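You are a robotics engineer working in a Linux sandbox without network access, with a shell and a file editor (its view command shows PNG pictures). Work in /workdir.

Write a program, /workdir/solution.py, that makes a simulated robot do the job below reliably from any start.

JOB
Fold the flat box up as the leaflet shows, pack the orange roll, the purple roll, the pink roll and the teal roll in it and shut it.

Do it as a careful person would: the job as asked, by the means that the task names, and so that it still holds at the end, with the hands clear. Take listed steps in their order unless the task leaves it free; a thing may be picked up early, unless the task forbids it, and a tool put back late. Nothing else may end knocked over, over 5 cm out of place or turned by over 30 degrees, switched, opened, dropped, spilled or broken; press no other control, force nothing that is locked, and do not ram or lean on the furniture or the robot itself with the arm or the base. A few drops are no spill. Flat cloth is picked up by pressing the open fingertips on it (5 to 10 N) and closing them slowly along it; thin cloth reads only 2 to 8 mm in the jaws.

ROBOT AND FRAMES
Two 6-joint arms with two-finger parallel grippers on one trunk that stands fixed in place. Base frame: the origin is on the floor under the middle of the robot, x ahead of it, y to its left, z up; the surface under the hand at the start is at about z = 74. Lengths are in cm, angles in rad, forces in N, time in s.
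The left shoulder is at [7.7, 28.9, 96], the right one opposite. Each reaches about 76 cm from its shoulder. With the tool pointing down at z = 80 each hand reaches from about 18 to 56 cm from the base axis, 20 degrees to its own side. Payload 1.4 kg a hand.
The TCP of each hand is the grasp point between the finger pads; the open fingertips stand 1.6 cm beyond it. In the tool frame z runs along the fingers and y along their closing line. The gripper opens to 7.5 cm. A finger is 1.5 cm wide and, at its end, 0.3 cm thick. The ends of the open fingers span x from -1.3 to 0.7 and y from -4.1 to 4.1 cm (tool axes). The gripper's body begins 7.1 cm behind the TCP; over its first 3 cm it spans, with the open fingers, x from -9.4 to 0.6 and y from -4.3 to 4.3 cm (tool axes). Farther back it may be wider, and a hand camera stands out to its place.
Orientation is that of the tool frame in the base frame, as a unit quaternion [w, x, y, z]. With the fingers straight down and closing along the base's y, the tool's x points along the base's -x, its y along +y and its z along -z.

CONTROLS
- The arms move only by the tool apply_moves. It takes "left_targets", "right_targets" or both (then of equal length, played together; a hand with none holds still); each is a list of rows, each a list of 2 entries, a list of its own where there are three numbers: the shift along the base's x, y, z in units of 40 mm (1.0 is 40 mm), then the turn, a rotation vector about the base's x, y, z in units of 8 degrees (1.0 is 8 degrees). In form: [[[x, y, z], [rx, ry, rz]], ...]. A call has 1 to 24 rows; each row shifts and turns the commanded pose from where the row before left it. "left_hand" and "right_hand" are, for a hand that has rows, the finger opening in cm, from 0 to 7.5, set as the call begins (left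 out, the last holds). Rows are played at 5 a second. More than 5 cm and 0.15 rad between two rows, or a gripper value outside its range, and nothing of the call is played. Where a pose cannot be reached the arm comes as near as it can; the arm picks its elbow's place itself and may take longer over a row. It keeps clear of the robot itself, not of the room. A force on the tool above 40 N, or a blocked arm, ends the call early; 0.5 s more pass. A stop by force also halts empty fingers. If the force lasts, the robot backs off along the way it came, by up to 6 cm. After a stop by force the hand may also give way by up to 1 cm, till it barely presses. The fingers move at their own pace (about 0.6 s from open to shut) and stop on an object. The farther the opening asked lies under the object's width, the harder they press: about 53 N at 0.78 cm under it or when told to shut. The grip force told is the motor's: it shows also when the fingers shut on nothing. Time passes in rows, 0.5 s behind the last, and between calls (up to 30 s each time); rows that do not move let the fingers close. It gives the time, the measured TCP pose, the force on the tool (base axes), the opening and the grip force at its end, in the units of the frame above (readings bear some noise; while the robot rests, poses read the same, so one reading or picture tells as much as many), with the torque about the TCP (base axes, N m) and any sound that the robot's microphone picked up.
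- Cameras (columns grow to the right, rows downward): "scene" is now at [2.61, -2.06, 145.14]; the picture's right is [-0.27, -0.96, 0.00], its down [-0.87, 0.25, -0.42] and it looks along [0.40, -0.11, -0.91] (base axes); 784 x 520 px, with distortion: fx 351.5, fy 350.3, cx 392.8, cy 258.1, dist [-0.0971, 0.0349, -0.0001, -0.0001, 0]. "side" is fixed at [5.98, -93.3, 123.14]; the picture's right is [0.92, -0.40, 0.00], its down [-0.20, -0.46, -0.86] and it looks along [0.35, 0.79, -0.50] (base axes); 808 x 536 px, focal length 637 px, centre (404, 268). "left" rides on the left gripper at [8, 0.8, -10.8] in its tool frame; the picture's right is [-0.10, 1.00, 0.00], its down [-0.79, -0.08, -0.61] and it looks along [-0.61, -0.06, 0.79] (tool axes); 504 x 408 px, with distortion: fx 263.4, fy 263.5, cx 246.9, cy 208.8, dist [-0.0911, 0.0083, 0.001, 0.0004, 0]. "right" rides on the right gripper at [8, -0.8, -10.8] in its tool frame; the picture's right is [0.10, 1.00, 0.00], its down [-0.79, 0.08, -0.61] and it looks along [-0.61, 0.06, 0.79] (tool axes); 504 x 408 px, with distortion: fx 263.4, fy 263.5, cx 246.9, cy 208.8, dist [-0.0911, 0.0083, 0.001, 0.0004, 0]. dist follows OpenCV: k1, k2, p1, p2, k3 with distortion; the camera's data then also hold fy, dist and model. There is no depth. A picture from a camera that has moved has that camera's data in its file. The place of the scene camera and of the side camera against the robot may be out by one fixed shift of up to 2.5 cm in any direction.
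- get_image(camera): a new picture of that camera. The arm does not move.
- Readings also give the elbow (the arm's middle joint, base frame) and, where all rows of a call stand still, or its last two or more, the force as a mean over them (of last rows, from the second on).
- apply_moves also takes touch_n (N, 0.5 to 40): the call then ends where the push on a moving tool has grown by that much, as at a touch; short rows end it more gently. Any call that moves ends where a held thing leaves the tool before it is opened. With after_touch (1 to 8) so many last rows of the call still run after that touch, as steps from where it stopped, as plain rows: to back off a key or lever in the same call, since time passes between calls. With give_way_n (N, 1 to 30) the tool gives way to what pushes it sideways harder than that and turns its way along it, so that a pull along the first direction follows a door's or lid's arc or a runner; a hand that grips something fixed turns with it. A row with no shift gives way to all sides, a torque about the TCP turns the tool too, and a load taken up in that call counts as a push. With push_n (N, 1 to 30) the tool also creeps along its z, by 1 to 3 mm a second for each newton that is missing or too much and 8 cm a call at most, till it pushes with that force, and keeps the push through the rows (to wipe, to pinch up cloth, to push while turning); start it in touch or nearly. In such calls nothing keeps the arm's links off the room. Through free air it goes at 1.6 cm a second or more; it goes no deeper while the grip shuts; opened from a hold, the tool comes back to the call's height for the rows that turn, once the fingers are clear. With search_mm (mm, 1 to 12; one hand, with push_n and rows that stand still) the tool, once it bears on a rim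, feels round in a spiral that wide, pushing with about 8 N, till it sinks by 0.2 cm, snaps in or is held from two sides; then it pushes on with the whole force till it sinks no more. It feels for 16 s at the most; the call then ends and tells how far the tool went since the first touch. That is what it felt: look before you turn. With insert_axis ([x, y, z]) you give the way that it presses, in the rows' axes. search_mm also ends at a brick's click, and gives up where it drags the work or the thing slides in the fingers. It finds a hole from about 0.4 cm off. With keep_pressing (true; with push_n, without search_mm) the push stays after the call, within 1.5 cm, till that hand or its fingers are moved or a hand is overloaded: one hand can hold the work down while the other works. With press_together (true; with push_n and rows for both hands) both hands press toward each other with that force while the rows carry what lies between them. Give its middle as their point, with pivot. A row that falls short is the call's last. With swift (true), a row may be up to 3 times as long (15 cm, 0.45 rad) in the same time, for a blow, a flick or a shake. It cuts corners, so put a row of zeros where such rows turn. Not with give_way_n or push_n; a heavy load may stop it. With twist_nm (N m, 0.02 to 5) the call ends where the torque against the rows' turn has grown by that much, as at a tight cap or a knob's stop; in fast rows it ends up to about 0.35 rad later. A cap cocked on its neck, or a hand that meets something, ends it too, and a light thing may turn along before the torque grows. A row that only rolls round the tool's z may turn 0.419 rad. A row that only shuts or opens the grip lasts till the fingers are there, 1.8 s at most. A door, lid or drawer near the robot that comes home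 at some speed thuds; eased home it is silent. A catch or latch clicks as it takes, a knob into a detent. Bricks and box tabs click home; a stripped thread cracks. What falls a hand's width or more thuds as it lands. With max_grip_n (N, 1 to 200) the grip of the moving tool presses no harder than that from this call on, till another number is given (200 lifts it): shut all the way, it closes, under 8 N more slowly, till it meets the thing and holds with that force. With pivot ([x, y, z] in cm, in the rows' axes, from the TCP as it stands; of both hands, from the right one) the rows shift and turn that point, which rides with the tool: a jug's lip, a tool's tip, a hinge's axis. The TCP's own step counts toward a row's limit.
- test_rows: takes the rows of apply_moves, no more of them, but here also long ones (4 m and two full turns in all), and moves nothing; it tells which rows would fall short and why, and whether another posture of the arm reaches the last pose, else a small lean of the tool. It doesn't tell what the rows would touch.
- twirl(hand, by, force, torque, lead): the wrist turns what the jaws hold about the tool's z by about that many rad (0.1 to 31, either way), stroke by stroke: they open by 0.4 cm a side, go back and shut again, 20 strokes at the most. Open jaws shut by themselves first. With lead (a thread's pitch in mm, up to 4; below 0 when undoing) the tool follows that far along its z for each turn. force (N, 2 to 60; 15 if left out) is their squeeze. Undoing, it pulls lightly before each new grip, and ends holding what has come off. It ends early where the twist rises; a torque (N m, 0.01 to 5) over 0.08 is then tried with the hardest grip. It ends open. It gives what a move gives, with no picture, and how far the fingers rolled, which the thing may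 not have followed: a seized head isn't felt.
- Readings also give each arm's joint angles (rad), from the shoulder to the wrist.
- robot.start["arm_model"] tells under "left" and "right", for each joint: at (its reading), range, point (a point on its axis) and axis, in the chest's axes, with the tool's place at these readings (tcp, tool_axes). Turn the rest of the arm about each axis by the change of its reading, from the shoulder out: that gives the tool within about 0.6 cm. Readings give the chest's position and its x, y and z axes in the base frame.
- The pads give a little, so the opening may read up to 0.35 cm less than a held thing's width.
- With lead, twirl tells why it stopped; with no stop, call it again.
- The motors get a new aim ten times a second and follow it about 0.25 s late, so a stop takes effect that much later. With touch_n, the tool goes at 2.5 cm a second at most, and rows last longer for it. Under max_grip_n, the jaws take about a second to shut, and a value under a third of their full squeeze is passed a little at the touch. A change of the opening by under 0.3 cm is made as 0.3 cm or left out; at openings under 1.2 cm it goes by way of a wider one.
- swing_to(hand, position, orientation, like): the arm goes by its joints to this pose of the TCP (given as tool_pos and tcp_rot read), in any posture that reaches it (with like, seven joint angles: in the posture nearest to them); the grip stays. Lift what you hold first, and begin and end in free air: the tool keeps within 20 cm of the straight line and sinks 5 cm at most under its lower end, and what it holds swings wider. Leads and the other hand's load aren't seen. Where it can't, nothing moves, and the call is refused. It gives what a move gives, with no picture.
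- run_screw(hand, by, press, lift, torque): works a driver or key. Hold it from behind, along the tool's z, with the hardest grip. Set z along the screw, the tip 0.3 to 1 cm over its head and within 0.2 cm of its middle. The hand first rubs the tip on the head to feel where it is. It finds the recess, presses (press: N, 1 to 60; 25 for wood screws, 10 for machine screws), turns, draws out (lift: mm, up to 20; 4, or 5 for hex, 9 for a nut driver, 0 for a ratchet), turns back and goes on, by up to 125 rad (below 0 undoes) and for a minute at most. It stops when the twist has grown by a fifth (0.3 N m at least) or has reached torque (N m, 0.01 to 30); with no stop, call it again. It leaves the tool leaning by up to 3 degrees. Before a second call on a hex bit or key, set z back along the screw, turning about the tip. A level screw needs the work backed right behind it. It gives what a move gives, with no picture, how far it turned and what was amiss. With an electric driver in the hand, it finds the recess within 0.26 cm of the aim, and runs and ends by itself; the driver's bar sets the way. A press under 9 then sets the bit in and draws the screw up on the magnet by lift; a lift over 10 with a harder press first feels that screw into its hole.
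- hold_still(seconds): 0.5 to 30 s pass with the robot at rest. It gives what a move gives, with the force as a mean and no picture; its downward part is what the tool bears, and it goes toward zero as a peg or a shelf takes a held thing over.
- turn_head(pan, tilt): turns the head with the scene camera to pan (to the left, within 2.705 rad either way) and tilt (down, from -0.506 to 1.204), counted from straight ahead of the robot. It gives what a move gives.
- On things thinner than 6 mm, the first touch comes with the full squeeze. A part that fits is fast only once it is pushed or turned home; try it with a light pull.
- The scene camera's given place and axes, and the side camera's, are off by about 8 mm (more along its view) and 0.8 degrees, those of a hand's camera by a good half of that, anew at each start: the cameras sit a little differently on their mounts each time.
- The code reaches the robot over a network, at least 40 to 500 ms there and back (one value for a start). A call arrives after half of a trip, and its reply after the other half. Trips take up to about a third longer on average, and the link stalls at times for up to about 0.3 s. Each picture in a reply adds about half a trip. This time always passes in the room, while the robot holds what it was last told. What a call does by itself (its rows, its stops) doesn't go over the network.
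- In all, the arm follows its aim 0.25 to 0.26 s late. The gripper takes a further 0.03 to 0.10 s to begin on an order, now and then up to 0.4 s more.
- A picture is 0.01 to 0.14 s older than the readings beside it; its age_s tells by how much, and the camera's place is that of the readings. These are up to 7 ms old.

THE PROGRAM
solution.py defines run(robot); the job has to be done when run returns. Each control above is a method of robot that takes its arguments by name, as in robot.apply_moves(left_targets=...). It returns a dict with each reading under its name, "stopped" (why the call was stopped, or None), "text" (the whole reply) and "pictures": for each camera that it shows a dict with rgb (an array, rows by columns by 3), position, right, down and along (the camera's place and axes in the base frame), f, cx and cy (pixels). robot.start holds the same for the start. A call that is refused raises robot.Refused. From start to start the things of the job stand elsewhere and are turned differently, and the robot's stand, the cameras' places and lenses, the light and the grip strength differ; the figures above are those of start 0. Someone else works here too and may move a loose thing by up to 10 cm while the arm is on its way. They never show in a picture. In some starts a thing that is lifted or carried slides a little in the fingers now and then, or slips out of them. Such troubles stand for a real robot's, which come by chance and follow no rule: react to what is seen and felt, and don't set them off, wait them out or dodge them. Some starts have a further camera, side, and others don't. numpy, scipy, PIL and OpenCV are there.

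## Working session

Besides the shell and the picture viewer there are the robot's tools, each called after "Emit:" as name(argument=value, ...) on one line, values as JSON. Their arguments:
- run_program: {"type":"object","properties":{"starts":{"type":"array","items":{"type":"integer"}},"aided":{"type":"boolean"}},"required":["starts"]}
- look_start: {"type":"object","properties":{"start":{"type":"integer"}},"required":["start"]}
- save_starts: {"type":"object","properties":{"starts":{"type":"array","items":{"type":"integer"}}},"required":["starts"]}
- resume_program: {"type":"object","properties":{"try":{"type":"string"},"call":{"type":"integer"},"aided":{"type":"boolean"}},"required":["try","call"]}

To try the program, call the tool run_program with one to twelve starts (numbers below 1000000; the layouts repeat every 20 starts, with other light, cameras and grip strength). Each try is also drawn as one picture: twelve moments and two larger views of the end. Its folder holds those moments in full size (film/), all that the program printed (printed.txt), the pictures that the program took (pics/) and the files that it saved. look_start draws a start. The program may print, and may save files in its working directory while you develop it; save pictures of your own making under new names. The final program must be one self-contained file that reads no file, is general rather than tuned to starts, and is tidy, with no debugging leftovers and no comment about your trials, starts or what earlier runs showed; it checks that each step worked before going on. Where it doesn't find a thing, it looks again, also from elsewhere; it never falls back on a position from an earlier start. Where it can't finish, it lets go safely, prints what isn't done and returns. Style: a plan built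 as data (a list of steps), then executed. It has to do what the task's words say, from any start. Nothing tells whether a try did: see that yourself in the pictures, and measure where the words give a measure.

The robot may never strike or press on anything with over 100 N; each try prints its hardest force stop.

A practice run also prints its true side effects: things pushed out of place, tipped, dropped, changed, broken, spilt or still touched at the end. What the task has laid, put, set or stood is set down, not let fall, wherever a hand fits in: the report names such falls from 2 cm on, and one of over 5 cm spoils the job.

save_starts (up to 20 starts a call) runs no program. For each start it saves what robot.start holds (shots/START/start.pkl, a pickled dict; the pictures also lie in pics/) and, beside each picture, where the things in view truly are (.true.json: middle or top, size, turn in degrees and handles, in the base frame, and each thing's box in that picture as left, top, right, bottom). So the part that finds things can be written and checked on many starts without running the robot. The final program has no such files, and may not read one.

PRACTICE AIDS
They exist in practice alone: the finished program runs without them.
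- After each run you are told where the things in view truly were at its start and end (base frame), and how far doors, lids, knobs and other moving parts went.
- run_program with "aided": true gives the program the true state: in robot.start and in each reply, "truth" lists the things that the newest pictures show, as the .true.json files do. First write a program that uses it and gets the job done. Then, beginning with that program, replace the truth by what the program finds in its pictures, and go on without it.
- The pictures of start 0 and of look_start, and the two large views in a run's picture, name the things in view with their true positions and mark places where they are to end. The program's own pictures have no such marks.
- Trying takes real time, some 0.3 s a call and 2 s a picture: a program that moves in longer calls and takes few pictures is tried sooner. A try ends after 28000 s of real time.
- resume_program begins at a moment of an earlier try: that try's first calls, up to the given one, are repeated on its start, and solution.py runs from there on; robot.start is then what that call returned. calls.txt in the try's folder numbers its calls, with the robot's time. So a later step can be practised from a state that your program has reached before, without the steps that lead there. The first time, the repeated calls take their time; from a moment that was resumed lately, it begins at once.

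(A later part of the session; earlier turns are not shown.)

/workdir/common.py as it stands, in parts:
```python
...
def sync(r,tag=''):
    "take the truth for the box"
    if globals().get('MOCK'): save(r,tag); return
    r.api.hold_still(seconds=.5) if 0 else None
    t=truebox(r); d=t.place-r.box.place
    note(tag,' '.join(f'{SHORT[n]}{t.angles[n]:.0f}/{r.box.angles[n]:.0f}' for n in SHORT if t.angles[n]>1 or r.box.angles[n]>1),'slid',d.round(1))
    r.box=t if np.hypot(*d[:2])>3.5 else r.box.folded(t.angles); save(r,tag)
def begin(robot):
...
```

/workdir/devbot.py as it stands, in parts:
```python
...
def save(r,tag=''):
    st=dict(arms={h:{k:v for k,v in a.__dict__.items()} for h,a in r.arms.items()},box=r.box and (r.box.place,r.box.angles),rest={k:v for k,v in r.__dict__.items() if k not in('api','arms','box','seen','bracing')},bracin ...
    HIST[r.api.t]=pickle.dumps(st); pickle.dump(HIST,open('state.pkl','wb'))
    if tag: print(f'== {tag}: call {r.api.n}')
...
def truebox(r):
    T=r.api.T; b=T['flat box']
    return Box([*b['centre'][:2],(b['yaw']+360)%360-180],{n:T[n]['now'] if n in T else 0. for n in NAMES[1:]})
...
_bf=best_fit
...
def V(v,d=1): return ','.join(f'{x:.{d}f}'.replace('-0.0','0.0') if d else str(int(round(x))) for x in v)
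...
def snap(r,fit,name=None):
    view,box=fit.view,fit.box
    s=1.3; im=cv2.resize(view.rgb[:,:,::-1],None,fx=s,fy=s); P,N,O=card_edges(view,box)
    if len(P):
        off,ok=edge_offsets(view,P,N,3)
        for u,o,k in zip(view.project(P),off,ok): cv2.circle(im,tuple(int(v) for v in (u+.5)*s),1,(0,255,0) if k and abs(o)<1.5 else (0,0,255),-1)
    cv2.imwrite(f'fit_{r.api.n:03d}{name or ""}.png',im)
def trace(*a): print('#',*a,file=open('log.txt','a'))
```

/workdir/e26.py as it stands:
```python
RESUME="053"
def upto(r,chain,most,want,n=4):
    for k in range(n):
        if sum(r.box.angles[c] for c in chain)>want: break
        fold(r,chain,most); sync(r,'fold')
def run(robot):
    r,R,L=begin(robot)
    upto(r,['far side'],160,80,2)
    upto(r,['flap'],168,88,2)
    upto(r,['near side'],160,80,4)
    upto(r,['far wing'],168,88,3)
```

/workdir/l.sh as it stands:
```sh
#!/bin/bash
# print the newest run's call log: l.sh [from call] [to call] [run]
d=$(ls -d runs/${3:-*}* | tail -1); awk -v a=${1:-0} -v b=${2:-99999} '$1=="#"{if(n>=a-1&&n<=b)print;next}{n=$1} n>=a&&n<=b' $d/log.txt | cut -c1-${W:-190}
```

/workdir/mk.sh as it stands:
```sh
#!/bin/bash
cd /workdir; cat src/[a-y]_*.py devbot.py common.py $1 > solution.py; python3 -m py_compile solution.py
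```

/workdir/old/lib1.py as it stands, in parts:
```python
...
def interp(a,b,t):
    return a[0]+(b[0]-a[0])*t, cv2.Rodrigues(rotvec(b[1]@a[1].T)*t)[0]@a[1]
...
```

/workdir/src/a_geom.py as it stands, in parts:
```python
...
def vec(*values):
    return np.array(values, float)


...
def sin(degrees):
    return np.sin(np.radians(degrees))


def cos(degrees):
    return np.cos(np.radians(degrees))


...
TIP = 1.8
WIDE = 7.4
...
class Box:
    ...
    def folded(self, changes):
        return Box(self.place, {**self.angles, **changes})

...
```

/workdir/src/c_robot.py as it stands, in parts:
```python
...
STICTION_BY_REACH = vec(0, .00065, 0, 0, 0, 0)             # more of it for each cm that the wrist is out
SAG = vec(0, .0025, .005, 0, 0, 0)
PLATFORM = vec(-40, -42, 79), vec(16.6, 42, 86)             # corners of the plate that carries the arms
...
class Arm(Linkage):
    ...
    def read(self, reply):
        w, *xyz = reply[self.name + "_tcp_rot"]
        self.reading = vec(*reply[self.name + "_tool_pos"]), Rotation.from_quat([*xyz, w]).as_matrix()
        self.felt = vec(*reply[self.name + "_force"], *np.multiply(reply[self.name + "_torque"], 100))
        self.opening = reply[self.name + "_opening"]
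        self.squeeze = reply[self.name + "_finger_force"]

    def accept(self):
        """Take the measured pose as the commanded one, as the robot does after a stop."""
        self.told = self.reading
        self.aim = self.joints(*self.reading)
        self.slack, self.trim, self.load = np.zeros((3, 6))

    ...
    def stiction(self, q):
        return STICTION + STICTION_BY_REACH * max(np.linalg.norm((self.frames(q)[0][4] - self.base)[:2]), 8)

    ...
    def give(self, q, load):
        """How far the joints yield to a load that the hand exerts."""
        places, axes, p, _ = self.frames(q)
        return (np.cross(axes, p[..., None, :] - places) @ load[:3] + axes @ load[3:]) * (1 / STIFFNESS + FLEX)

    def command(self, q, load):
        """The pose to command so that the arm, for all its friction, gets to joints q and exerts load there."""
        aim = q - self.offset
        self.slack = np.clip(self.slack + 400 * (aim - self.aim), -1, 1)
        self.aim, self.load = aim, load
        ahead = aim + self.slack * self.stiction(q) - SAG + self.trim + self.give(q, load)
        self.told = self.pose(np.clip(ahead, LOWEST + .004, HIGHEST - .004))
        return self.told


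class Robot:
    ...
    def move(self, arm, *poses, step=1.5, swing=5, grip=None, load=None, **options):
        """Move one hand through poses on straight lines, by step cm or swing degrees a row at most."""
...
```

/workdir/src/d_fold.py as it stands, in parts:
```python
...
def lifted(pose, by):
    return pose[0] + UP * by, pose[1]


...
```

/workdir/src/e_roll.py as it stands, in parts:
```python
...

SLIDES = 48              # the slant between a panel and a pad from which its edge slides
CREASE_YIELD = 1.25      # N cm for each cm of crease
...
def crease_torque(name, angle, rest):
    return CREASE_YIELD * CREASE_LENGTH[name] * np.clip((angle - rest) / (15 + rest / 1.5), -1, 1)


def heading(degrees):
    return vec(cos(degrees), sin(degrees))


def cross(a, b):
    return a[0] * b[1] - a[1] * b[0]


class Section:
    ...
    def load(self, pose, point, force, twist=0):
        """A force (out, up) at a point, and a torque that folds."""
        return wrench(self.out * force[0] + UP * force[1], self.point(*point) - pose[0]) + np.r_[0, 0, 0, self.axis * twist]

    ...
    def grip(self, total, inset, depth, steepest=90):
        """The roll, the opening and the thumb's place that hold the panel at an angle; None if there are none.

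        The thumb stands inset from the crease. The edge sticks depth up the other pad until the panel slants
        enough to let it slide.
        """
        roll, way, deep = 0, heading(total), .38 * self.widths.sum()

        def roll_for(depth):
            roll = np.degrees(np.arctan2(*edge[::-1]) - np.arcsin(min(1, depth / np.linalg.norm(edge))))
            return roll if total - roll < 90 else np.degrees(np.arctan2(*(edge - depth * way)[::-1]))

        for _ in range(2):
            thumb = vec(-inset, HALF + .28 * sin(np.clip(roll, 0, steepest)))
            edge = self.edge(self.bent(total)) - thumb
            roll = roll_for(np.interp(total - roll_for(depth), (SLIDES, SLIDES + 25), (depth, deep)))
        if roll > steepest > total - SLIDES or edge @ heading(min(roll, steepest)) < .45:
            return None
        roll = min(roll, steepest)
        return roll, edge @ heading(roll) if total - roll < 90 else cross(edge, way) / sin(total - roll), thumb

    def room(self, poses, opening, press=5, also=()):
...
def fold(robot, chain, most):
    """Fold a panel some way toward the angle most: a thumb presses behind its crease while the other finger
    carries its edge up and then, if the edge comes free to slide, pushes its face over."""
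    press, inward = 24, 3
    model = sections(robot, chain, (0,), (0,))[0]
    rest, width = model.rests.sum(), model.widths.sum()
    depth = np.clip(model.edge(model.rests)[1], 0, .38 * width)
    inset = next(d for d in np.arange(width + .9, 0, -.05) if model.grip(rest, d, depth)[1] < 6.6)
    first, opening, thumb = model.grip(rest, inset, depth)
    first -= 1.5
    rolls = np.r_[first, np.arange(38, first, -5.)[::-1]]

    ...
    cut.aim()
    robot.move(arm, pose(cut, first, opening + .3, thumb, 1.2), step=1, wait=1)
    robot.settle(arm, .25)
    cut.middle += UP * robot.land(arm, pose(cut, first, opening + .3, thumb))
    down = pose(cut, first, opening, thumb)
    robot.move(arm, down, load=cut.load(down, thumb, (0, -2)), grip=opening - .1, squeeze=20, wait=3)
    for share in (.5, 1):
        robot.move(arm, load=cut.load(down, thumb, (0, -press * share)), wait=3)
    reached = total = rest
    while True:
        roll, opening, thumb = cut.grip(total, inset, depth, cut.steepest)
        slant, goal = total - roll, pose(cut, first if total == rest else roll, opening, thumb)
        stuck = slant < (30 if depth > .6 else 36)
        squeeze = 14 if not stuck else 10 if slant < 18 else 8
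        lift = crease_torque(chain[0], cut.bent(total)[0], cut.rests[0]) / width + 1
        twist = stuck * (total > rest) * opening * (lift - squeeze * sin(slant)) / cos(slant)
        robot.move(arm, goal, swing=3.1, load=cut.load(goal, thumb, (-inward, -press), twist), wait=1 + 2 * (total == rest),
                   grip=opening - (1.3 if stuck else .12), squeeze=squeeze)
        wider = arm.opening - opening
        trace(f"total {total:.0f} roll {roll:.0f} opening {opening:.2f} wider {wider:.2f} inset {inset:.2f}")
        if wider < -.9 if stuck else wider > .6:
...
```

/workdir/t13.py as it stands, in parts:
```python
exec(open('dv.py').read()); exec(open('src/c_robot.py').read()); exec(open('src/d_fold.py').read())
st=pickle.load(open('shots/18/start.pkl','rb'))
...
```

```bash
cd /workdir && python3 - <<'E'
s=open('src/e_roll.py').read()
s=s.replace('''        if roll > steepest > total - SLIDES or edge @ heading(min(roll, steepest)) < .45:
            return None
        roll = min(roll, steepest)
        return roll, edge @ heading(roll) if total - roll < 90 else cross(edge, way) / sin(total - roll), thumb
''','''        locked, roll = roll > steepest > total - SLIDES, min(roll, steepest)
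        opening = edge @ heading(roll) if total - roll < 90 else cross(edge, way) / sin(total - roll)
        return None if locked or opening < 1.3 or edge @ heading(roll) < .45 else (roll, opening, thumb)
''')
open('src/e_roll.py','w').write(s)
E
./mk.sh e26.py; python3 mock.py 18 156 | tail -1
cat > f.sh <<'E'
#!/bin/bash
# fold steps only
./l.sh $1 $2 $3 | grep -v "land:\|settle:\|travel:" | sed 's/^\([0-9]*\) fold:[0-9]* [RL][0-9]*/\1/; s/ T[-0-9,]* / /' | awk '/^# total/{printf " %s/%s w%s d%s\n",$3,$5,$9,$11;next}/^#/{printf "\n%s\n",$0;next}{printf "\n%s",$0}' | grep " w-\?[0-9]\|^#" | cut -c1-120
E
chmod +x f.sh
```

```text
== fold: call 294
```

Emit:
resume_program(try="053_start18", call=156, aided=true)

```text
start 18: the program crashed; ended at 287 s after 20 calls; force stops 0; side effects: roll box is still touched; roll box left side is still touched; picture: runs/054_start18/film.png
truly, at the start (base frame, cm): flat box middle [39.5, -10.4, 74.1], turned 173.0 degrees; orange roll middle [35.6, 22.7, 75.5], turned -141.0 degrees; flat box inside top [39.4, -10.5, 74.3], turned 173.0 degrees; purple roll middle [35.4, 14.1, 75.5], turned -106.0 degrees; pink roll middle [44.2, 22.6, 75.5], turned -71.0 degrees; teal roll middle [44.0, 14.0, 75.5], turned -36.0 degrees; flat box right side middle [29.4, -9.2, 74.1], turned to 0.0 degrees (shut 90.0, open 0.0); flat box right front ear middle [30.7, 1.5, 74.1], turned to 0.0 degrees (shut 90.0, open 0.0); label roll tray middle [39.8, 18.4, 74.6], turned -91.0 degrees; flat box right back ear middle [28.2, -19.7, 74.1], turned to 0.0 degrees (shut 90.0, open 0.0); flat box front wall middle [40.7, 0.2, 74.1], turned to -0.0 degrees (shut 90.0, open 0.0); flat box wall top middle [40.9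, 2.5, 74.1], turned to 0.0 degrees (shut 90.0, open 0.0); flat box back wall middle [38.2, -20.9, 74.1], turned to -0.0 degrees (shut 90.0, open 0.0); flat box inner wall middle [41.2, 4.7, 74.1], turned to 0.0 degrees (shut 90.0, open 0.0); flat box right lid wing middle [27.9, -30.2, 74.1], turned to 0.0 degrees (shut 90.0, open 0.0); flat box left side middle [49.5, -11.5, 74.1], turned to 0.0 degrees (shut 90.0, open 0.0)
truly, at the end (base frame, cm): flat box middle [35.4, -15.0, 74.1], turned 174.0 degrees; orange roll middle [35.6, 22.7, 75.5], turned -141.0 degrees; flat box inside top [35.3, -15.2, 74.3], turned 174.0 degrees; purple roll middle [35.4, 14.1, 75.5], turned -106.0 degrees; pink roll middle [44.2, 22.6, 75.5], turned -71.0 degrees; teal roll middle [44.0, 14.0, 75.5], turned -36.0 degrees; flat box left side middle [43.6, -15.9, 76.1], turned to 84.7 degrees (shut 90.0, open 0.0); flat box left back ear middle [42.5, -26.4, 76.1], turned to 0.0 degrees (shut 90.0, open 0.0); flat box left front ear middle [44.8, -5.2, 76.1], turned to 0.0 degrees (shut 90.0, open 0.0); flat box front wall middle [36.5, -4.4, 74.2], turned to 0.0 degrees (shut 90.0, open 0.0); flat box back wall middle [34.2, -25.6, 74.2], turned to 0.0 degrees (shut 90.0, open 0.0); flat box wall top middle [36.8, -2.2, 74.2], turned to -0.0 degrees (shut 90.0, open 0.0); flat box inner wall middle [37.0, 0.1, 74.2], turned to -0.0 degrees (shut 90.0, open 0.0); flat box right side middle [25.3, -13.9, 74.2], turned to 0.0 degrees (shut 90.0, open 0.0); flat box right back ear middle [24.2, -24.4, 74.2], turned to 0.1 degrees (shut 90.0, open 0.0); flat box right front ear middle [26.5, -3.2, 74.2], turned to 0.0 degrees (shut 90.0, open 0.0)
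truly, parts that move: flat box right side turns from 90 (shut) to 0 (open) degrees: 0 at the start, 0 to 0 on the way, 0 at the end; flat box right front ear turns from 90 (shut) to 0 (open) degrees: 0 at the start, 0 to 0 on the way, 0 at the end; flat box right back ear turns from 90 (shut) to 0 (open) degrees: 0 at the start, 0 to 0.1 on the way, 0.1 at the end; flat box front wall turns from 90 (shut) to 0 (open) degrees: -0 at the start, -0 to -0 on the way, 0 at the end; flat box wall top turns from 90 (shut) to 0 (open) degrees: 0 at the start, 0 to 0 on the way, -0 at the end; flat box back wall turns from 90 (shut) to 0 (open) degrees: -0 at the start, -0 to 0.1 on the way, 0 at the end; flat box inner wall turns from 90 (shut) to 0 (open) degrees: 0 at the start, 0 to 0 on the way, -0 at the end; flat box right lid wing turns from 90 (shut) to 0 (open) degrees: 0 at the start, 0 to 0.1 on the way, 0.1 at the end
fold ['far side'] right 0 0 -1 38.0 rest 44 inset 3.4 depth 1.5
KEY 158 taken 
STOP 176 stopped in row 3 (right hand): the arm was blocked (hand on something outside); the commanded pose is now the 
Traceback (most recent call last):
  File "solution.py", line 1232, in run
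    upto(r,['far side'],160,80,2)
    ~~~~^^^^^^^^^^^^^^^^^^^^^^^^^
  File "solution.py", line 1229, in upto
    fold(r,chain,most); sync(r,'fold')
    ~~~~^^^^^^^^^^^^^^
  File "solution.py", line 973, in fold
    robot.move(arm, goal, swing=3.1, load=cut.load(goal, thumb, (-inward, -press), twist), wait=1 + 2 * (total == rest),
    ~~~~~~~~~~^^^^^^^^^^^^^^^^^^^^^^^^^^^^^^^^^^^^^^^^^^^^^^^^^^^^^^^^^^^^^^^^^^^^^^^^^^^^^^^^^^^^^^^^^^^^^^^^^^^^^^^^^^
  File "solution.py", line 634, in move
    return self.play({arm.name: path}, None if grip is None else {arm.name: grip},
           ~~~~~~~~~^^^^^^^^^^^^^^^^^^^^^^^^^^^^^^^^^^^^^^^^^^^^^^^^^^^^^^^^^^^^^^
  File "solution.py", line 623, in play
    raise Stopped(trouble)
<run_path>.Stopped: stopped in row 3 (right hand): the arm was blocked (hand on something outside); the commanded pose is now the measured one
```

```bash
cd /workdir && ./f.sh 157 400
```

```text
170 e-0.1,0.3,0.6 r1,-1,0 F3,1,24 o6.4g0 |  44/8 w-0.14 d3.37
171 e0.3,0.4,0.7 r1,-1,0 F6,0,24 o6.1g0 | fs54 54/13 w-0.21 d3.37
172 e0.5,0.4,0.7 r1,-2,0 F6,1,24 o5.7g0 | fs60 64/18 w-0.23 d3.37
173 e0.6,0.5,0.8 r1,-2,0 F6,1,25 o5.3g0 | fs67 B35.8,-15.0,-6.0 74/22 w-0.24 d3.37
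174 e0.8,0.5,0.9 r2,-2,0 F7,1,24 o4.9g0 | fs73 84/26 w-0.19 d3.37
175 e1.0,0.5,0.9 r2,-2,0 F8,1,24 o4.5g0 | fs79 B35.5,-15.0,-6.0 94/30 w-0.11 d3.37
```

```bash
cd /workdir && ./l.sh 160 176 | grep -v "^#" | cut -c1-130; python3 - <<'E'
from PIL import Image
import glob
print(sorted(glob.glob('/workdir/runs/054_start18/film/*'))[-5:])
E
```

```text
160 land:651 R3 e-0.3,0.0,0.0 r0,0,0 F-1,-1,2 T-3,1,-5 o7.4g0 | 
161 land:657 R2 e-0.2,0.1,0.1 r0,0,0 F0,-1,1 T-3,1,-2 o7.4g0 | 
162 land:657 R2 e-0.2,0.1,0.1 r0,0,0 F0,0,1 T-7,0,-3 o7.4g0 | 
163 land:657 R2 e-0.2,0.1,0.0 r0,0,0 F0,1,1 T-1,1,1 o7.4g0 | 
164 land:657 R2 e-0.2,0.1,0.2 r0,0,0 F0,1,2 T-2,2,-4 o7.4g0 | 
165 land:657 R2 e-0.1,0.0,0.2 r0,0,0 F1,1,4 T-1,12,-3 o7.4g0 | 
166 land:657 R2 e-0.1,0.0,0.4 r0,0,0 F-1,1,6 T-2,22,-9 o7.4g0 | 
167 fold:962 R4 e0.0,0.2,0.0 r1,0,0 F3,2,0 T-2,8,-2 o6.5g0 |  B36.1,-15.0,-7.0
168 fold:964 R4 e0.1,0.3,0.3 r1,-1,0 F3,2,11 T-3,39,-2 o6.4g0 | 
169 fold:964 R4 e0.2,0.3,0.7 r1,-1,0 F3,2,25 T-5,73,1 o6.4g0 | 
170 fold:973 R4 e-0.1,0.3,0.6 r1,-1,0 F3,1,24 T-4,50,-4 o6.4g0 | 
171 fold:973 R4 e0.3,0.4,0.7 r1,-1,0 F6,0,24 T-2,60,11 o6.1g0 | fs54
172 fold:973 R3 e0.5,0.4,0.7 r1,-2,0 F6,1,24 T2,52,6 o5.7g0 | fs60
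173 fold:973 R3 e0.6,0.5,0.8 r1,-2,0 F6,1,25 T2,47,12 o5.3g0 | fs67 B35.8,-15.0,-6.0
174 fold:973 R3 e0.8,0.5,0.9 r2,-2,0 F7,1,24 T2,40,10 o4.9g0 | fs73
175 fold:973 R3 e1.0,0.5,0.9 r2,-2,0 F8,1,24 T-3,33,7 o4.5g0 | fs79 B35.5,-15.0,-6.0
176 fold:973 R3 e0.4,0.3,-0.1 r2,-1,0 F0,1,3 T6,18,-8 o4.0g1 | fs85
['/workdir/runs/054_start18/film/07_181s.png', '/workdir/runs/054_start18/film/08_203s.png', '/workdir/runs/054_start18/film/09_239s.png', '/workdir/runs/054_start18/film/10_267s.png', '/workdir/runs/054_start18/film/11_287s.png']
```

```bash
cd /workdir && OFF=1 python3 mock.py 18 156 | head -22 | cut -c1-100; grep -h "blocked" runs/*/printed.txt | grep STOP | cut -c1-100 | tail -12; tail -3 runs/054_start18/calls.txt | cut -c1-400
```

```text
fold ['far side'] right 0 0 -1 38.0 rest 44 inset 3.4 depth 1.5
166 4 [-1.7  0.1 -2.5] 3.0 d3.1 rot4
167 4 [-3.9 -0.2 -5.5] 6.7 d3.7 rot8
168 4 [-6.6 -0.5 -5.7] 8.7 d2.8 rot13
169 4 [-8.3 -1.3 -5.6] 10.1 d1.8 rot17
170 3 [-9.4 -1.8 -5.7] 11.2 d1.3 rot19
171 3 [-10.4  -2.3  -5.9] 12.2 d1.1 rot22
172 3 [-11.2  -2.8  -6.1] 13.1 d1.0 rot24
173 3 [-11.8  -3.3  -6.4] 13.8 d0.8 rot26
174 3 [-12.2  -3.7  -6.7] 14.4 d0.6 rot27
175 3 [-12.9  -4.4  -7.4] 15.5 d1.3 rot30
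176 2 [-13.3  -4.7  -7.7] 16.1 d0.6 rot31
177 2 [-13.3  -4.7  -7.7] 16.1 d0.1 rot31
178 2 [-13.4  -4.8  -7.6] 16.1 d0.1 rot31
179 2 [-12.   -3.3  -6.5] 14.1 d2.3 rot29
180 3 [-11.8  -3.   -6.1] 13.6 d0.5 rot28
181 5 [-5.6 -1.2 -5.3] 7.7 d6.6 rot14
== fold: call 183
fold ['flap'] right 0 0 -1 38.0 rest 44 inset 4.0 depth 1.2
194 4 [-1.6  0.7 -4.1] 4.5 d2.0 rot2
195 4 [-1.8  2.3 -4.2] 5.1 d1.6 rot5
196 3 [-1.3  2.3 -3.5] 4.4 d0.8 rot5
STOP stopped in row 1 (left hand): the arm was blocked (hand on something outside); the commanded po
STOP stopped in row 6 (left hand): the arm was blocked (hand on something outside); the commanded po
STOP stopped in row 5 (left hand): the arm was blocked (hand on something outside); the commanded po
STOP stopped in row 9 (right hand): the arm was blocked (hand on something outside); the commanded p
STOP stopped in row 9 (right hand): the arm was blocked (hand on something outside); the commanded p
STOP stopped in row 9 (right hand): the arm was blocked (hand on something outside); the commanded p
STOP 75 stopped in row 6 (right hand): the arm was blocked (hand on something outside); the commande
STOP 176 stopped in row 3 (right hand): the arm was blocked (hand on something outside); the command
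174 283.8 s apply_moves
175 285.0 s apply_moves
176 286.8 s apply_moves
```

```bash
cd /workdir
python3 - <<'E'
s=open('src/c_robot.py').read()
s=s.replace('''        ahead = aim + self.slack * self.stiction(q) - SAG + self.trim + self.give(q, load)
''','''        give = self.give(q, load)
        ahead = aim + self.slack * self.stiction(q) - SAG + self.trim + give / max(1, np.abs(give).max() / MOST_GIVE)
''')
s=s.replace('''SAG = vec(''','''MOST_GIVE = .42                                            # a joint that trails by much more counts as blocked, rad
SAG = vec(''')
open('src/c_robot.py','w').write(s)
s=open('src/e_roll.py').read()
s=s.replace("SLIDES = 48 ","SLIDES = 62 ").replace("press, inward = 24, 3","press, inward = 24, 2")
a=s.index('        stuck = slant <'); b=s.index('        reached = total\n')
s=s[:a]+'''        stuck, sliding = slant < (30 if depth > .6 else 36), slant > 75
        lift = crease_torque(chain[0], 90, 0) / width
        push = lift * np.interp(slant, (10, 30), (2, 1.5))
        squeeze = 12 if sliding else max(1.5, push - min(13, press * sin(roll) + inward * cos(roll)) / 2)
        twist = (not sliding and total > rest) * opening * np.clip((lift + 1 - push * sin(slant)) / cos(slant), -3, 7)
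        robot.move(arm, goal, swing=3.1, load=cut.load(goal, thumb, (-inward, -press), twist), wait=1 + 2 * (total == rest),
                   grip=opening - (1.3 if stuck else 0 if sliding else .3), squeeze=squeeze)
        wider = arm.opening - opening
        trace(f"total {total:.0f} roll {roll:.0f} opening {opening:.2f} wider {wider:.2f} inset {inset:.2f}")
        if wider < -.9 if stuck else wider > .6:
            break
        inset += stuck * wider / cos(roll)
'''+s[b:]
open('src/e_roll.py','w').write(s)
E
./mk.sh e26.py; rm -f /tmp/mock/log.txt; python3 mock.py 18 156 | cut -c1-150; grep total /tmp/mock/log.txt | cut -d' ' -f3,5,7 | tr '\n' ';'
```

```text
fold ['far side'] right 0 0 -1 38.0 rest 44 inset 3.4 depth 1.5
== fold: call 183
fold ['flap'] right 0 0 -1 38.0 rest 44 inset 4.0 depth 1.2
== fold: call 211
fold ['near side'] right 0 10 1 38.0 rest 0 inset 2.7 depth 0.0
== fold: call 234
fold ['near side'] right 0 0 1 38.0 rest 32 inset 3.1 depth 1.5
== fold: call 261
fold ['far wing'] right 0 0 1 38.0 rest -0 inset 3.5 depth 0.0
== fold: call 286
fold ['far wing'] right 0 -10 -1 38.0 rest 46 inset 4.0 depth 1.2
== fold: call 315
44 8 6.58;54 13 6.29;64 18 5.95;74 22 5.56;84 26 5.11;94 30 4.63;104 34 4.09;114 37 3.52;124 38 2.87;134 38 2.36;144 38 1.94;154 35 1.52;158 32 1.38;44 6 6.49;54 10 6.23;64 13 5.91;74 17 5.55;84 19 5.14;94 22 4.69;104 24 4.21;114 25 3.69;124 25 3.35;134 24 3.02;144 21 2.71;154 17 2.44;164 12 2.24;168 9 2.18;0 -3 6.60;10 3 6.57;20 9 6.48;30 15 6.35;40 20 6.16;50 26 5.92;60 32 5.63;67 37 5.41;32 3 6.59;42 8 6.38;52 13 6.11;62 18 5.79;72 22 5.42;82 27 5.00;92 31 4.53;102 35 4.03;112 38 3.46;122 38 2.79;132 38 2.24;142 38 1.86;152 38 1.44;-0 -3 6.56;10 2 6.53;20 7 6.46;30 11 6.33;40 16 6.15;50 20 5.92;60 24 5.64;70 29 5.32;80 33 4.95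;90 38 4.55;46 7 6.44;56 11 6.17;66 14 5.85;76 17 5.48;86 20 5.06;96 22 4.61;106 24 4.11;116 25 3.62;126 25 3.28;136 23 2.96;146 21 2.66;156 16 2.40;166 10 2.21;168 9 2.18;
```

Emit:
resume_program(try="053_start18", call=156, aided=true)

```text
start 18: the program crashed; ended at 289 s after 21 calls; force stops 0; side effects: roll box is still touched; roll box left side is still touched; picture: runs/055_start18/film.png
truly, at the start (base frame, cm): flat box middle [39.5, -10.4, 74.1], turned 173.0 degrees; orange roll middle [35.6, 22.7, 75.5], turned -141.0 degrees; flat box inside top [39.4, -10.5, 74.3], turned 173.0 degrees; purple roll middle [35.4, 14.1, 75.5], turned -106.0 degrees; pink roll middle [44.2, 22.6, 75.5], turned -71.0 degrees; teal roll middle [44.0, 14.0, 75.5], turned -36.0 degrees; flat box right side middle [29.4, -9.2, 74.1], turned to 0.0 degrees (shut 90.0, open 0.0); flat box right front ear middle [30.7, 1.5, 74.1], turned to 0.0 degrees (shut 90.0, open 0.0); label roll tray middle [39.8, 18.4, 74.6], turned -91.0 degrees; flat box right back ear middle [28.2, -19.7, 74.1], turned to 0.0 degrees (shut 90.0, open 0.0); flat box front wall middle [40.7, 0.2, 74.1], turned to -0.0 degrees (shut 90.0, open 0.0); flat box wall top middle [40.9, 2.5, 74.1], turned to 0.0 degrees (shut 90.0, open 0.0); flat box back wall middle [38.2, -20.9, 74.1], turned to -0.0 degrees (shut 90.0, open 0.0); flat box inner wall middle [41.2, 4.7, 74.1], turned to 0.0 degrees (shut 90.0, open 0.0); flat box right lid wing middle [27.9, -30.2, 74.1], turned to 0.0 degrees (shut 90.0, open 0.0); flat box left side middle [49.5, -11.5, 74.1], turned to 0.0 degrees (shut 90.0, open 0.0)
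truly, at the end (base frame, cm): flat box middle [33.9, -15.1, 74.2], turned 174.0 degrees; orange roll middle [35.6, 22.7, 75.5], turned -141.0 degrees; flat box inside top [33.9, -15.2, 74.3], turned 174.0 degrees; purple roll middle [35.4, 14.1, 75.5], turned -106.0 degrees; pink roll middle [44.2, 22.6, 75.5], turned -71.0 degrees; teal roll middle [44.0, 14.0, 75.5], turned -36.0 degrees; flat box left side middle [43.4, -16.0, 75.6], turned to 47.3 degrees (shut 90.0, open 0.0); flat box left back ear middle [42.3, -26.5, 75.6], turned to 0.0 degrees (shut 90.0, open 0.0); flat box left front ear middle [44.4, -5.3, 75.6], turned to 0.0 degrees (shut 90.0, open 0.0); flat box front wall middle [35.0, -4.5, 74.2], turned to 0.2 degrees (shut 90.0, open 0.0); flat box back wall middle [32.9, -25.6, 74.2], turned to -0.0 degrees (shut 90.0, open 0.0); flat box wall top middle [35.2, -2.2, 74.2], turned to -0.0 degrees (shut 90.0, open 0.0); flat box inner wall middle [35.4, 0.0, 74.2], turned to -0.0 degrees (shut 90.0, open 0.0); flat box right side middle [23.9, -14.1, 74.2], turned to 0.1 degrees (shut 90.0, open 0.0); flat box left lid wing middle [41.0, -36.9, 74.2], turned to 0.1 degrees (shut 90.0, open 0.0); flat box right back ear middle [22.9, -24.6, 74.2], turned to 0.1 degrees (shut 90.0, open 0.0)
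truly, parts that move: flat box right side turns from 90 (shut) to 0 (open) degrees: 0 at the start, 0 to 0.1 on the way, 0.1 at the end; flat box right front ear turns from 90 (shut) to 0 (open) degrees: 0 at the start, 0 to 0.1 on the way, 0.1 at the end; flat box right back ear turns from 90 (shut) to 0 (open) degrees: 0 at the start, 0 to 0.1 on the way, 0.1 at the end; flat box front wall turns from 90 (shut) to 0 (open) degrees: -0 at the start, -0 to 0.2 on the way, 0.2 at the end; flat box wall top turns from 90 (shut) to 0 (open) degrees: 0 at the start, 0 to 0 on the way, -0 at the end; flat box back wall turns from 90 (shut) to 0 (open) degrees: -0 at the start, -0 to 0.1 on the way, -0 at the end; flat box inner wall turns from 90 (shut) to 0 (open) degrees: 0 at the start, 0 to 0 on the way, -0 at the end; flat box right lid wing turns from 90 (shut) to 0 (open) degrees: 0 at the start, 0 to 0.1 on the way, 0.1 at the end
fold ['far side'] right 0 0 -1 38.0 rest 44 inset 3.4 depth 1.5
KEY 158 taken 
STOP 177 stopped in row 3 (right hand): the arm was blocked (hand on something outside); the commanded pose is now the 
Traceback (most recent call last):
  File "solution.py", line 1235, in run
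    upto(r,['far side'],160,80,2)
    ~~~~^^^^^^^^^^^^^^^^^^^^^^^^^
  File "solution.py", line 1232, in upto
    fold(r,chain,most); sync(r,'fold')
    ~~~~^^^^^^^^^^^^^^
  File "solution.py", line 976, in fold
    robot.move(arm, goal, swing=3.1, load=cut.load(goal, thumb, (-inward, -press), twist), wait=1 + 2 * (total == rest),
    ~~~~~~~~~~^^^^^^^^^^^^^^^^^^^^^^^^^^^^^^^^^^^^^^^^^^^^^^^^^^^^^^^^^^^^^^^^^^^^^^^^^^^^^^^^^^^^^^^^^^^^^^^^^^^^^^^^^^
  File "solution.py", line 636, in move
    return self.play({arm.name: path}, None if grip is None else {arm.name: grip},
           ~~~~~~~~~^^^^^^^^^^^^^^^^^^^^^^^^^^^^^^^^^^^^^^^^^^^^^^^^^^^^^^^^^^^^^^
  File "solution.py", line 625, in play
    raise Stopped(trouble)
<run_path>.Stopped: stopped in row 3 (right hand): the arm was blocked (hand on something outside); the commanded pose is now the measured one
```

```bash
cd /workdir && ./f.sh 157 400 | sed 's/ r[-0-9]*,[-0-9]*,[-0-9]* / /'
```

```text
171 e0.3,0.4,0.6 F2,-1,26 o6.2g6 |  44/8 w-0.34 d3.37
172 e0.4,0.4,0.6 F3,1,24 o5.7g0 | fs58 54/13 w-0.57 d3.37
173 e0.7,0.5,0.7 F4,1,25 o5.6g0 | fs59 B36.1,-15.0,-7.0 64/18 w-0.35 d3.37
174 e1.0,0.5,0.8 F4,1,26 o5.2g0 | fs66 74/22 w-0.36 d3.37
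175 e1.1,0.5,0.7 F4,1,24 o4.7g6 | fs72 84/26 w-0.39 d3.37
176 e1.3,0.5,0.8 F6,0,23 o4.2g2 | fs79 B35.6,-15.0,-7.0 94/30 w-0.39 d3.37
```

```bash
cd /workdir && ./l.sh 167 177 | grep -v "^#" | cut -c1-130; ls runs/055_start18/film runs/055_start18/pics; cat p.sh; tail -12 runs/055_start18/calls.txt
```

```text
167 land:659 R2 e0.0,0.2,0.2 r0,0,0 F1,0,6 T3,25,-6 o7.4g0 | 
168 fold:964 R4 e0.2,0.3,0.0 r1,-1,0 F4,1,1 T1,15,3 o6.5g0 | 
169 fold:966 R4 e0.4,0.5,0.3 r1,-1,0 F4,2,13 T-3,48,-3 o6.5g0 | 
170 fold:966 R4 e0.3,0.4,0.6 r1,-1,0 F1,0,25 T-5,69,-8 o6.4g0 | 
171 fold:976 R4 e0.3,0.4,0.6 r1,-1,0 F2,-1,26 T5,46,-4 o6.2g6 | 
172 fold:976 R4 e0.4,0.4,0.6 r1,-1,0 F3,1,24 T-1,66,6 o5.7g0 | fs58
173 fold:976 R3 e0.7,0.5,0.7 r1,-2,0 F4,1,25 T3,58,7 o5.6g0 | fs59 B36.1,-15.0,-7.0
174 fold:976 R3 e1.0,0.5,0.8 r2,-2,0 F4,1,26 T2,50,8 o5.2g0 | fs66
175 fold:976 R3 e1.1,0.5,0.7 r2,-2,0 F4,1,24 T9,10,13 o4.7g6 | fs72
176 fold:976 R3 e1.3,0.5,0.8 r2,-3,0 F6,0,23 T6,5,7 o4.2g2 | fs79 B35.6,-15.0,-7.0
177 fold:976 R3 e0.7,0.1,-0.1 r2,-1,0 F0,0,2 T4,-1,-1 o3.9g0 | fs49 B34.0,-15.1,-6.0
runs/055_start18/film:
00_256s.png
01_256s.png
02_270s.png
03_270s.png
04_270s.png
05_270s.png
06_285s.png
07_285s.png
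08_285s.png
09_285s.png
10_289s.png
11_289s.png

runs/055_start18/pics:
193_right.json
193_right.png
#!/bin/bash
# print the newest run's output compactly
d=$(ls -d runs/${2:-*}* | tail -1); sed -E 's/ B\[[^]]*\][-0-9]*\/\[[^]]*\]//; s/: \| /: /' $d/printed.txt | cut -c1-${W:-170} | sed -n "${1:-1,\$}p"
166 272.9 s apply_moves
167 273.9 s apply_moves
168 275.3 s apply_moves
169 276.7 s apply_moves
170 278.1 s apply_moves
171 279.6 s apply_moves
172 281.0 s apply_moves
173 282.2 s apply_moves
174 283.4 s apply_moves
175 284.6 s apply_moves
176 286.4 s apply_moves
177 288.6 s apply_moves
```

```bash
cd /workdir && python3 - <<'E'
from PIL import Image
ims=[Image.open(f'runs/055_start18/film/{n}.png') for n in ('06_285s','11_289s')]
print(ims[0].size)
W,H=ims[0].size
o=Image.new('RGB',(W*2,H))
for i,m in enumerate(ims): o.paste(m,(i*W,0))
o.thumbnail((1500,700)); o.save('v/m.png')
E
```

```text
(640, 400)
```

View /workdir/v/m.png

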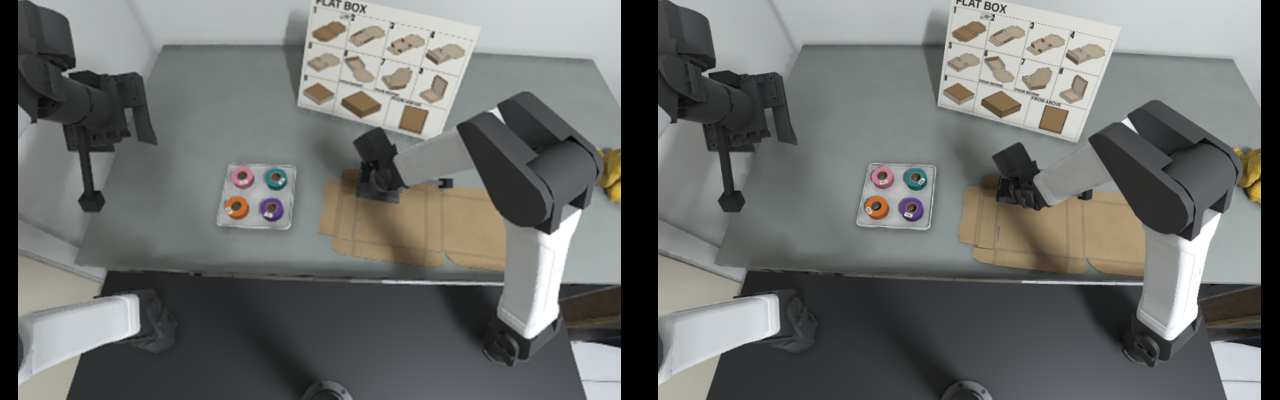

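```bash
cd /workdir && cat >> devbot.py <<'E'
def probe(r,arm):
    "hand pose against the box, seen by its own camera"
    if globals().get('MOCK'): return
    view=r.view(arm.name); box=r.box.folded(truebox(r).angles)
    fit=_bf(view,box,np.diag(vec(.8,.8,.5,.04,.04,.04)**2),{},{}); snap(r,fit)
    p,R=arm.now; Q=fit.view.R@view.R.T; p=fit.view.eye+Q@(p-view.eye); R=Q@R
    tips=[(p+R@vec(0,s*arm.opening/2,TIP)-box.origin)@box.R for s in (1,-1)]
    trace('probe tips',V(tips[0],2),V(tips[1],2),'z',V(R[:,2]@box.R,2),'shift',V(fit.change[:3]@box.R),V(np.degrees(fit.change[3:])@box.R),f'{fit.agree}/{fit.count}')
E
sed -i 's/^        wider = arm.opening - opening$/        wider = arm.opening - opening\n        probe(robot, arm)/' src/e_roll.py
sed -i 's/^    reached = total = rest$/    probe(robot, arm)\n    reached = total = rest/' src/e_roll.py
cat > e26.py <<'E'
RESUME="053"
def run(robot):
    r,R,L=begin(robot)
    fold(r,['far side'],94); sync(r,'fold')
E
./mk.sh e26.py; python3 mock.py 18 156 | tail -1
```

```text
== fold: call 176
```

Emit:
resume_program(try="053_start18", call=156, aided=true)

```text
start 18: the program ran to its end; ended at 299 s after 30 calls; force stops 0; side effects: none; picture: runs/056_start18/film.png
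truly, at the start (base frame, cm): flat box middle [39.5, -10.4, 74.1], turned 173.0 degrees; orange roll middle [35.6, 22.7, 75.5], turned -141.0 degrees; flat box inside top [39.4, -10.5, 74.3], turned 173.0 degrees; purple roll middle [35.4, 14.1, 75.5], turned -106.0 degrees; pink roll middle [44.2, 22.6, 75.5], turned -71.0 degrees; teal roll middle [44.0, 14.0, 75.5], turned -36.0 degrees; flat box right side middle [29.4, -9.2, 74.1], turned to 0.0 degrees (shut 90.0, open 0.0); flat box right front ear middle [30.7, 1.5, 74.1], turned to 0.0 degrees (shut 90.0, open 0.0); label roll tray middle [39.8, 18.4, 74.6], turned -91.0 degrees; flat box right back ear middle [28.2, -19.7, 74.1], turned to 0.0 degrees (shut 90.0, open 0.0); flat box front wall middle [40.7, 0.2, 74.1], turned to -0.0 degrees (shut 90.0, open 0.0); flat box wall top middle [40.9, 2.5, 74.1], turned to 0.0 degrees (shut 90.0, open 0.0); flat box back wall middle [38.2, -20.9, 74.1], turned to -0.0 degrees (shut 90.0, open 0.0); flat box inner wall middle [41.2, 4.7, 74.1], turned to 0.0 degrees (shut 90.0, open 0.0); flat box right lid wing middle [27.9, -30.2, 74.1], turned to 0.0 degrees (shut 90.0, open 0.0); flat box left side middle [49.5, -11.5, 74.1], turned to 0.0 degrees (shut 90.0, open 0.0)
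truly, at the end (base frame, cm): flat box middle [35.1, -15.0, 74.2], turned 174.0 degrees; orange roll middle [35.6, 22.7, 75.5], turned -141.0 degrees; flat box inside top [35.1, -15.1, 74.3], turned 174.0 degrees; purple roll middle [35.4, 14.1, 75.5], turned -106.0 degrees; pink roll middle [44.2, 22.6, 75.5], turned -71.0 degrees; teal roll middle [44.0, 14.0, 75.5], turned -36.0 degrees; flat box left side middle [44.6, -16.0, 75.5], turned to 44.1 degrees (shut 90.0, open 0.0); flat box left back ear middle [43.4, -26.5, 75.5], turned to 0.0 degrees (shut 90.0, open 0.0); flat box left front ear middle [45.7, -5.3, 75.5], turned to 0.0 degrees (shut 90.0, open 0.0); flat box front wall middle [36.2, -4.4, 74.2], turned to 0.1 degrees (shut 90.0, open 0.0); flat box back wall middle [33.9, -25.5, 74.2], turned to 0.1 degrees (shut 90.0, open 0.0); flat box wall top middle [36.5, -2.1, 74.2], turned to 0.0 degrees (shut 90.0, open 0.0); flat box inner wall middle [36.7, 0.1, 74.2], turned to 0.0 degrees (shut 90.0, open 0.0); flat box right side middle [25.0, -13.9, 74.2], turned to 0.1 degrees (shut 90.0, open 0.0); flat box left lid wing middle [42.0, -36.8, 74.2], turned to 0.1 degrees (shut 90.0, open 0.0); flat box right back ear middle [23.9, -24.4, 74.2], turned to 0.2 degrees (shut 90.0, open 0.0)
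truly, parts that move: flat box right side turns from 90 (shut) to 0 (open) degrees: 0 at the start, 0 to 0.1 on the way, 0.1 at the end; flat box right front ear turns from 90 (shut) to 0 (open) degrees: 0 at the start, 0 to 0.1 on the way, 0.1 at the end; flat box right back ear turns from 90 (shut) to 0 (open) degrees: 0 at the start, 0 to 0.2 on the way, 0.2 at the end; flat box front wall turns from 90 (shut) to 0 (open) degrees: -0 at the start, -0 to 0.1 on the way, 0.1 at the end; flat box wall top turns from 90 (shut) to 0 (open) degrees: 0 at the start, 0 to 0 on the way, 0 at the end; flat box back wall turns from 90 (shut) to 0 (open) degrees: -0 at the start, -0 to 0.1 on the way, 0.1 at the end; flat box inner wall turns from 90 (shut) to 0 (open) degrees: 0 at the start, 0 to 0 on the way, 0 at the end; flat box right lid wing turns from 90 (shut) to 0 (open) degrees: 0 at the start, 0 to 0.1 on the way, 0.1 at the end
fold ['far side'] right 0 0 -1 38.0 rest 44 inset 3.4 depth 1.5
KEY 158 taken 
fold fs44/49 flap44/44 slid [-1.8 -0.7 -0.7]
== fold: call 186
```

```bash
cd /workdir && ./l.sh 168 400 | sed 's/^\([0-9]*\) fold:[0-9]* [RL][0-9]*/\1/' | cut -c1-140; python3 - <<'E'
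from PIL import Image
import glob
fs=sorted(glob.glob('/workdir/runs/056_start18/pics/*right.png'))[1:]
fs=[fs[i] for i in (1,3,5,len(fs)-1)]
o=Image.new('RGB',(1400,1000))
for i,f in enumerate(fs): o.paste(Image.open(f).crop((110,130,390,330)).resize((700,500),Image.LANCZOS),(i%2*700,i//2*500))
o.save('v/m.png')
E
```

```text
168 e0.0,0.2,0.0 r1,-1,0 F3,2,0 T-1,2,-1 o6.5g0 |  B36.1,-15.1,-7.0
169 e0.1,0.2,0.2 r1,-1,0 F2,1,10 T-3,31,0 o6.5g0 | 
170 e0.2,0.3,0.6 r1,-1,0 F3,2,24 T-7,71,-2 o6.5g0 | 
# probe tips 4.68,0.01,0.21 11.10,0.01,1.11 z 0.14,0.00,-0.99 shift -0.3,-0.1,-0.3 -1.2,0.3,-0.2 63/95
172 e0.3,0.4,0.6 r1,-2,0 F4,2,24 T2,42,-2 o6.2g4 | 
# probe tips 4.87,0.01,0.24 11.05,0.01,1.11 z 0.14,0.01,-0.99 shift -0.3,-0.2,-0.3 -1.4,0.6,-0.6 60/94
# total 44 roll 8 opening 6.58 wider -0.34 inset 3.37
174 e0.4,0.5,0.7 r1,-2,0 F4,2,24 T1,61,2 o6.0g0 | fs51
# probe tips 5.10,0.01,0.29 10.87,0.03,1.77 z 0.25,0.01,-0.97 shift -0.2,-0.2,-0.2 -1.6,0.7,-0.9 63/89
# total 54 roll 13 opening 6.29 wider -0.33 inset 3.37
176 e0.5,0.4,0.6 r1,-2,0 F4,0,24 T1,55,12 o5.6g0 | fs57 B35.8,-15.0,-7.0
# probe tips 5.30,0.00,0.31 10.61,0.06,2.11 z 0.32,0.01,-0.95 shift -0.1,-0.1,-0.3 -1.2,0.6,-1.2 69/89
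# total 64 roll 18 opening 5.95 wider -0.35 inset 3.37
178 e0.6,0.4,0.7 r1,-2,0 F5,0,23 T-1,39,9 o5.2g0 | fs64 B35.7,-15.0,-6.0
# probe tips 5.49,0.00,0.35 10.30,0.08,2.43 z 0.40,0.01,-0.92 shift -0.1,-0.1,-0.3 -1.2,0.7,-1.4 64/84
# total 74 roll 22 opening 5.56 wider -0.32 inset 3.37
180 e0.8,0.4,0.7 r2,-3,0 F4,0,23 T9,5,12 o4.7g6 | fs71
# probe tips 5.79,0.03,0.36 9.95,0.06,2.60 z 0.47,0.01,-0.88 shift 0.0,-0.1,-0.2 -1.3,0.8,-1.5 53/73
# total 84 roll 26 opening 5.11 wider -0.39 inset 3.37
182 e1.0,0.5,0.7 r2,-3,0 F6,0,21 T-5,4,13 o4.2g3 | fs76 B35.2,-15.0,-6.0
# probe tips 6.14,0.15,0.48 9.69,0.02,2.80 z 0.55,0.00,-0.84 shift -0.1,0.0,-0.3 -1.1,-0.1,-1.7 42/59
# total 94 roll 30 opening 4.63 wider -0.39 inset 3.37
184 e0.9,0.2,0.5 r0,-3,-1 F0,0,19 T7,41,-11 o7.4g0 | fs44
185 e0.6,0.2,0.0 r0,-2,0 F0,1,4 T4,8,-11 o7.4g0 | 
186 e0.2,0.2,0.0 r0,-1,0 F0,0,-2 T1,-8,-3 o7.4g0 | 
# fold fs44/49 flap44/44 slid [-1.8 -0.7 -0.7]
```

View /workdir/v/m.png

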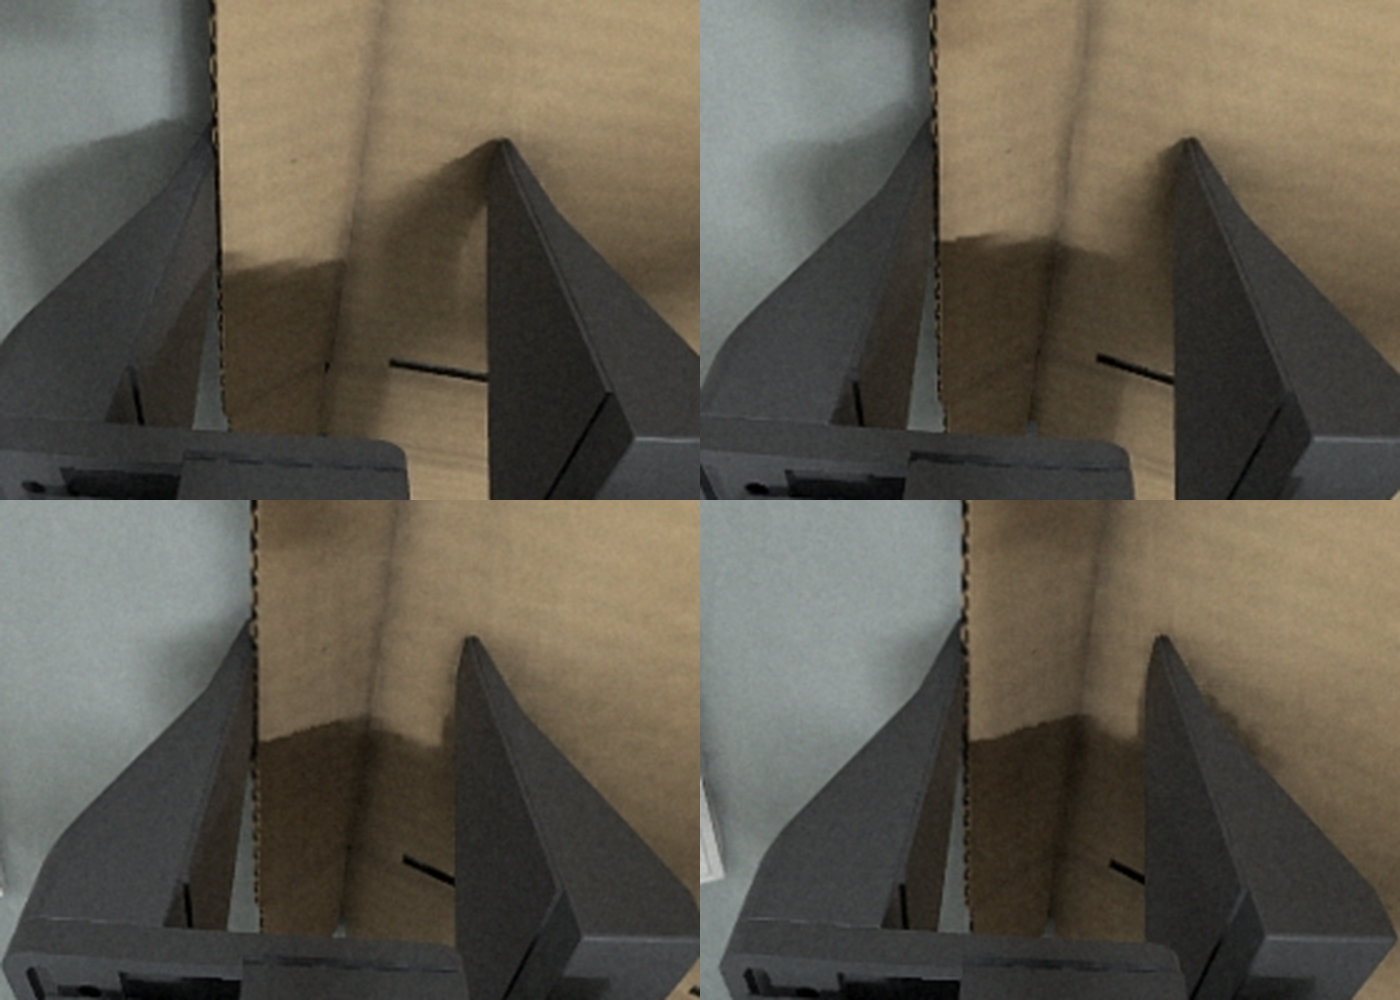

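```bash
cd /workdir && python3 - <<'E'
s=open('src/e_roll.py').read()
s=s.replace("        probe(robot, arm)\n","").replace("    probe(robot, arm)\n","")
s=s.replace("grip=opening - (1.3 if stuck else 0 if sliding else .3)","grip=opening - np.interp(slant, (55, 85), (1.3, 0))")
s=s.replace("        inset += stuck * wider / cos(roll)\n","        if stuck or total == rest:\n            inset += max(wider, -.5) / cos(roll)\n")
s=s.replace("squeeze = 12 if sliding else max(1.5, push - min(13, press * sin(roll) + inward * cos(roll)) / 2)","squeeze = max(2, push - min(13, press * sin(roll) + inward * cos(roll)) / 2) + 5 * (slant > 90)")
open('src/e_roll.py','w').write(s)
E
cat > e26.py <<'E'
RESUME="053"
def run(robot):
    r,R,L=begin(robot)
    for c,m in (('far side',160),('flap',168)):
        try: fold(r,[c],m)
        except Stopped: R.accept(); r.move(R,grip=WIDE,wait=2); r.move(R,lifted(R.now,6))
        sync(r,'fold')
E
./mk.sh e26.py; python3 mock.py 18 156 | tail -1
```

```text
== fold: call 211
```

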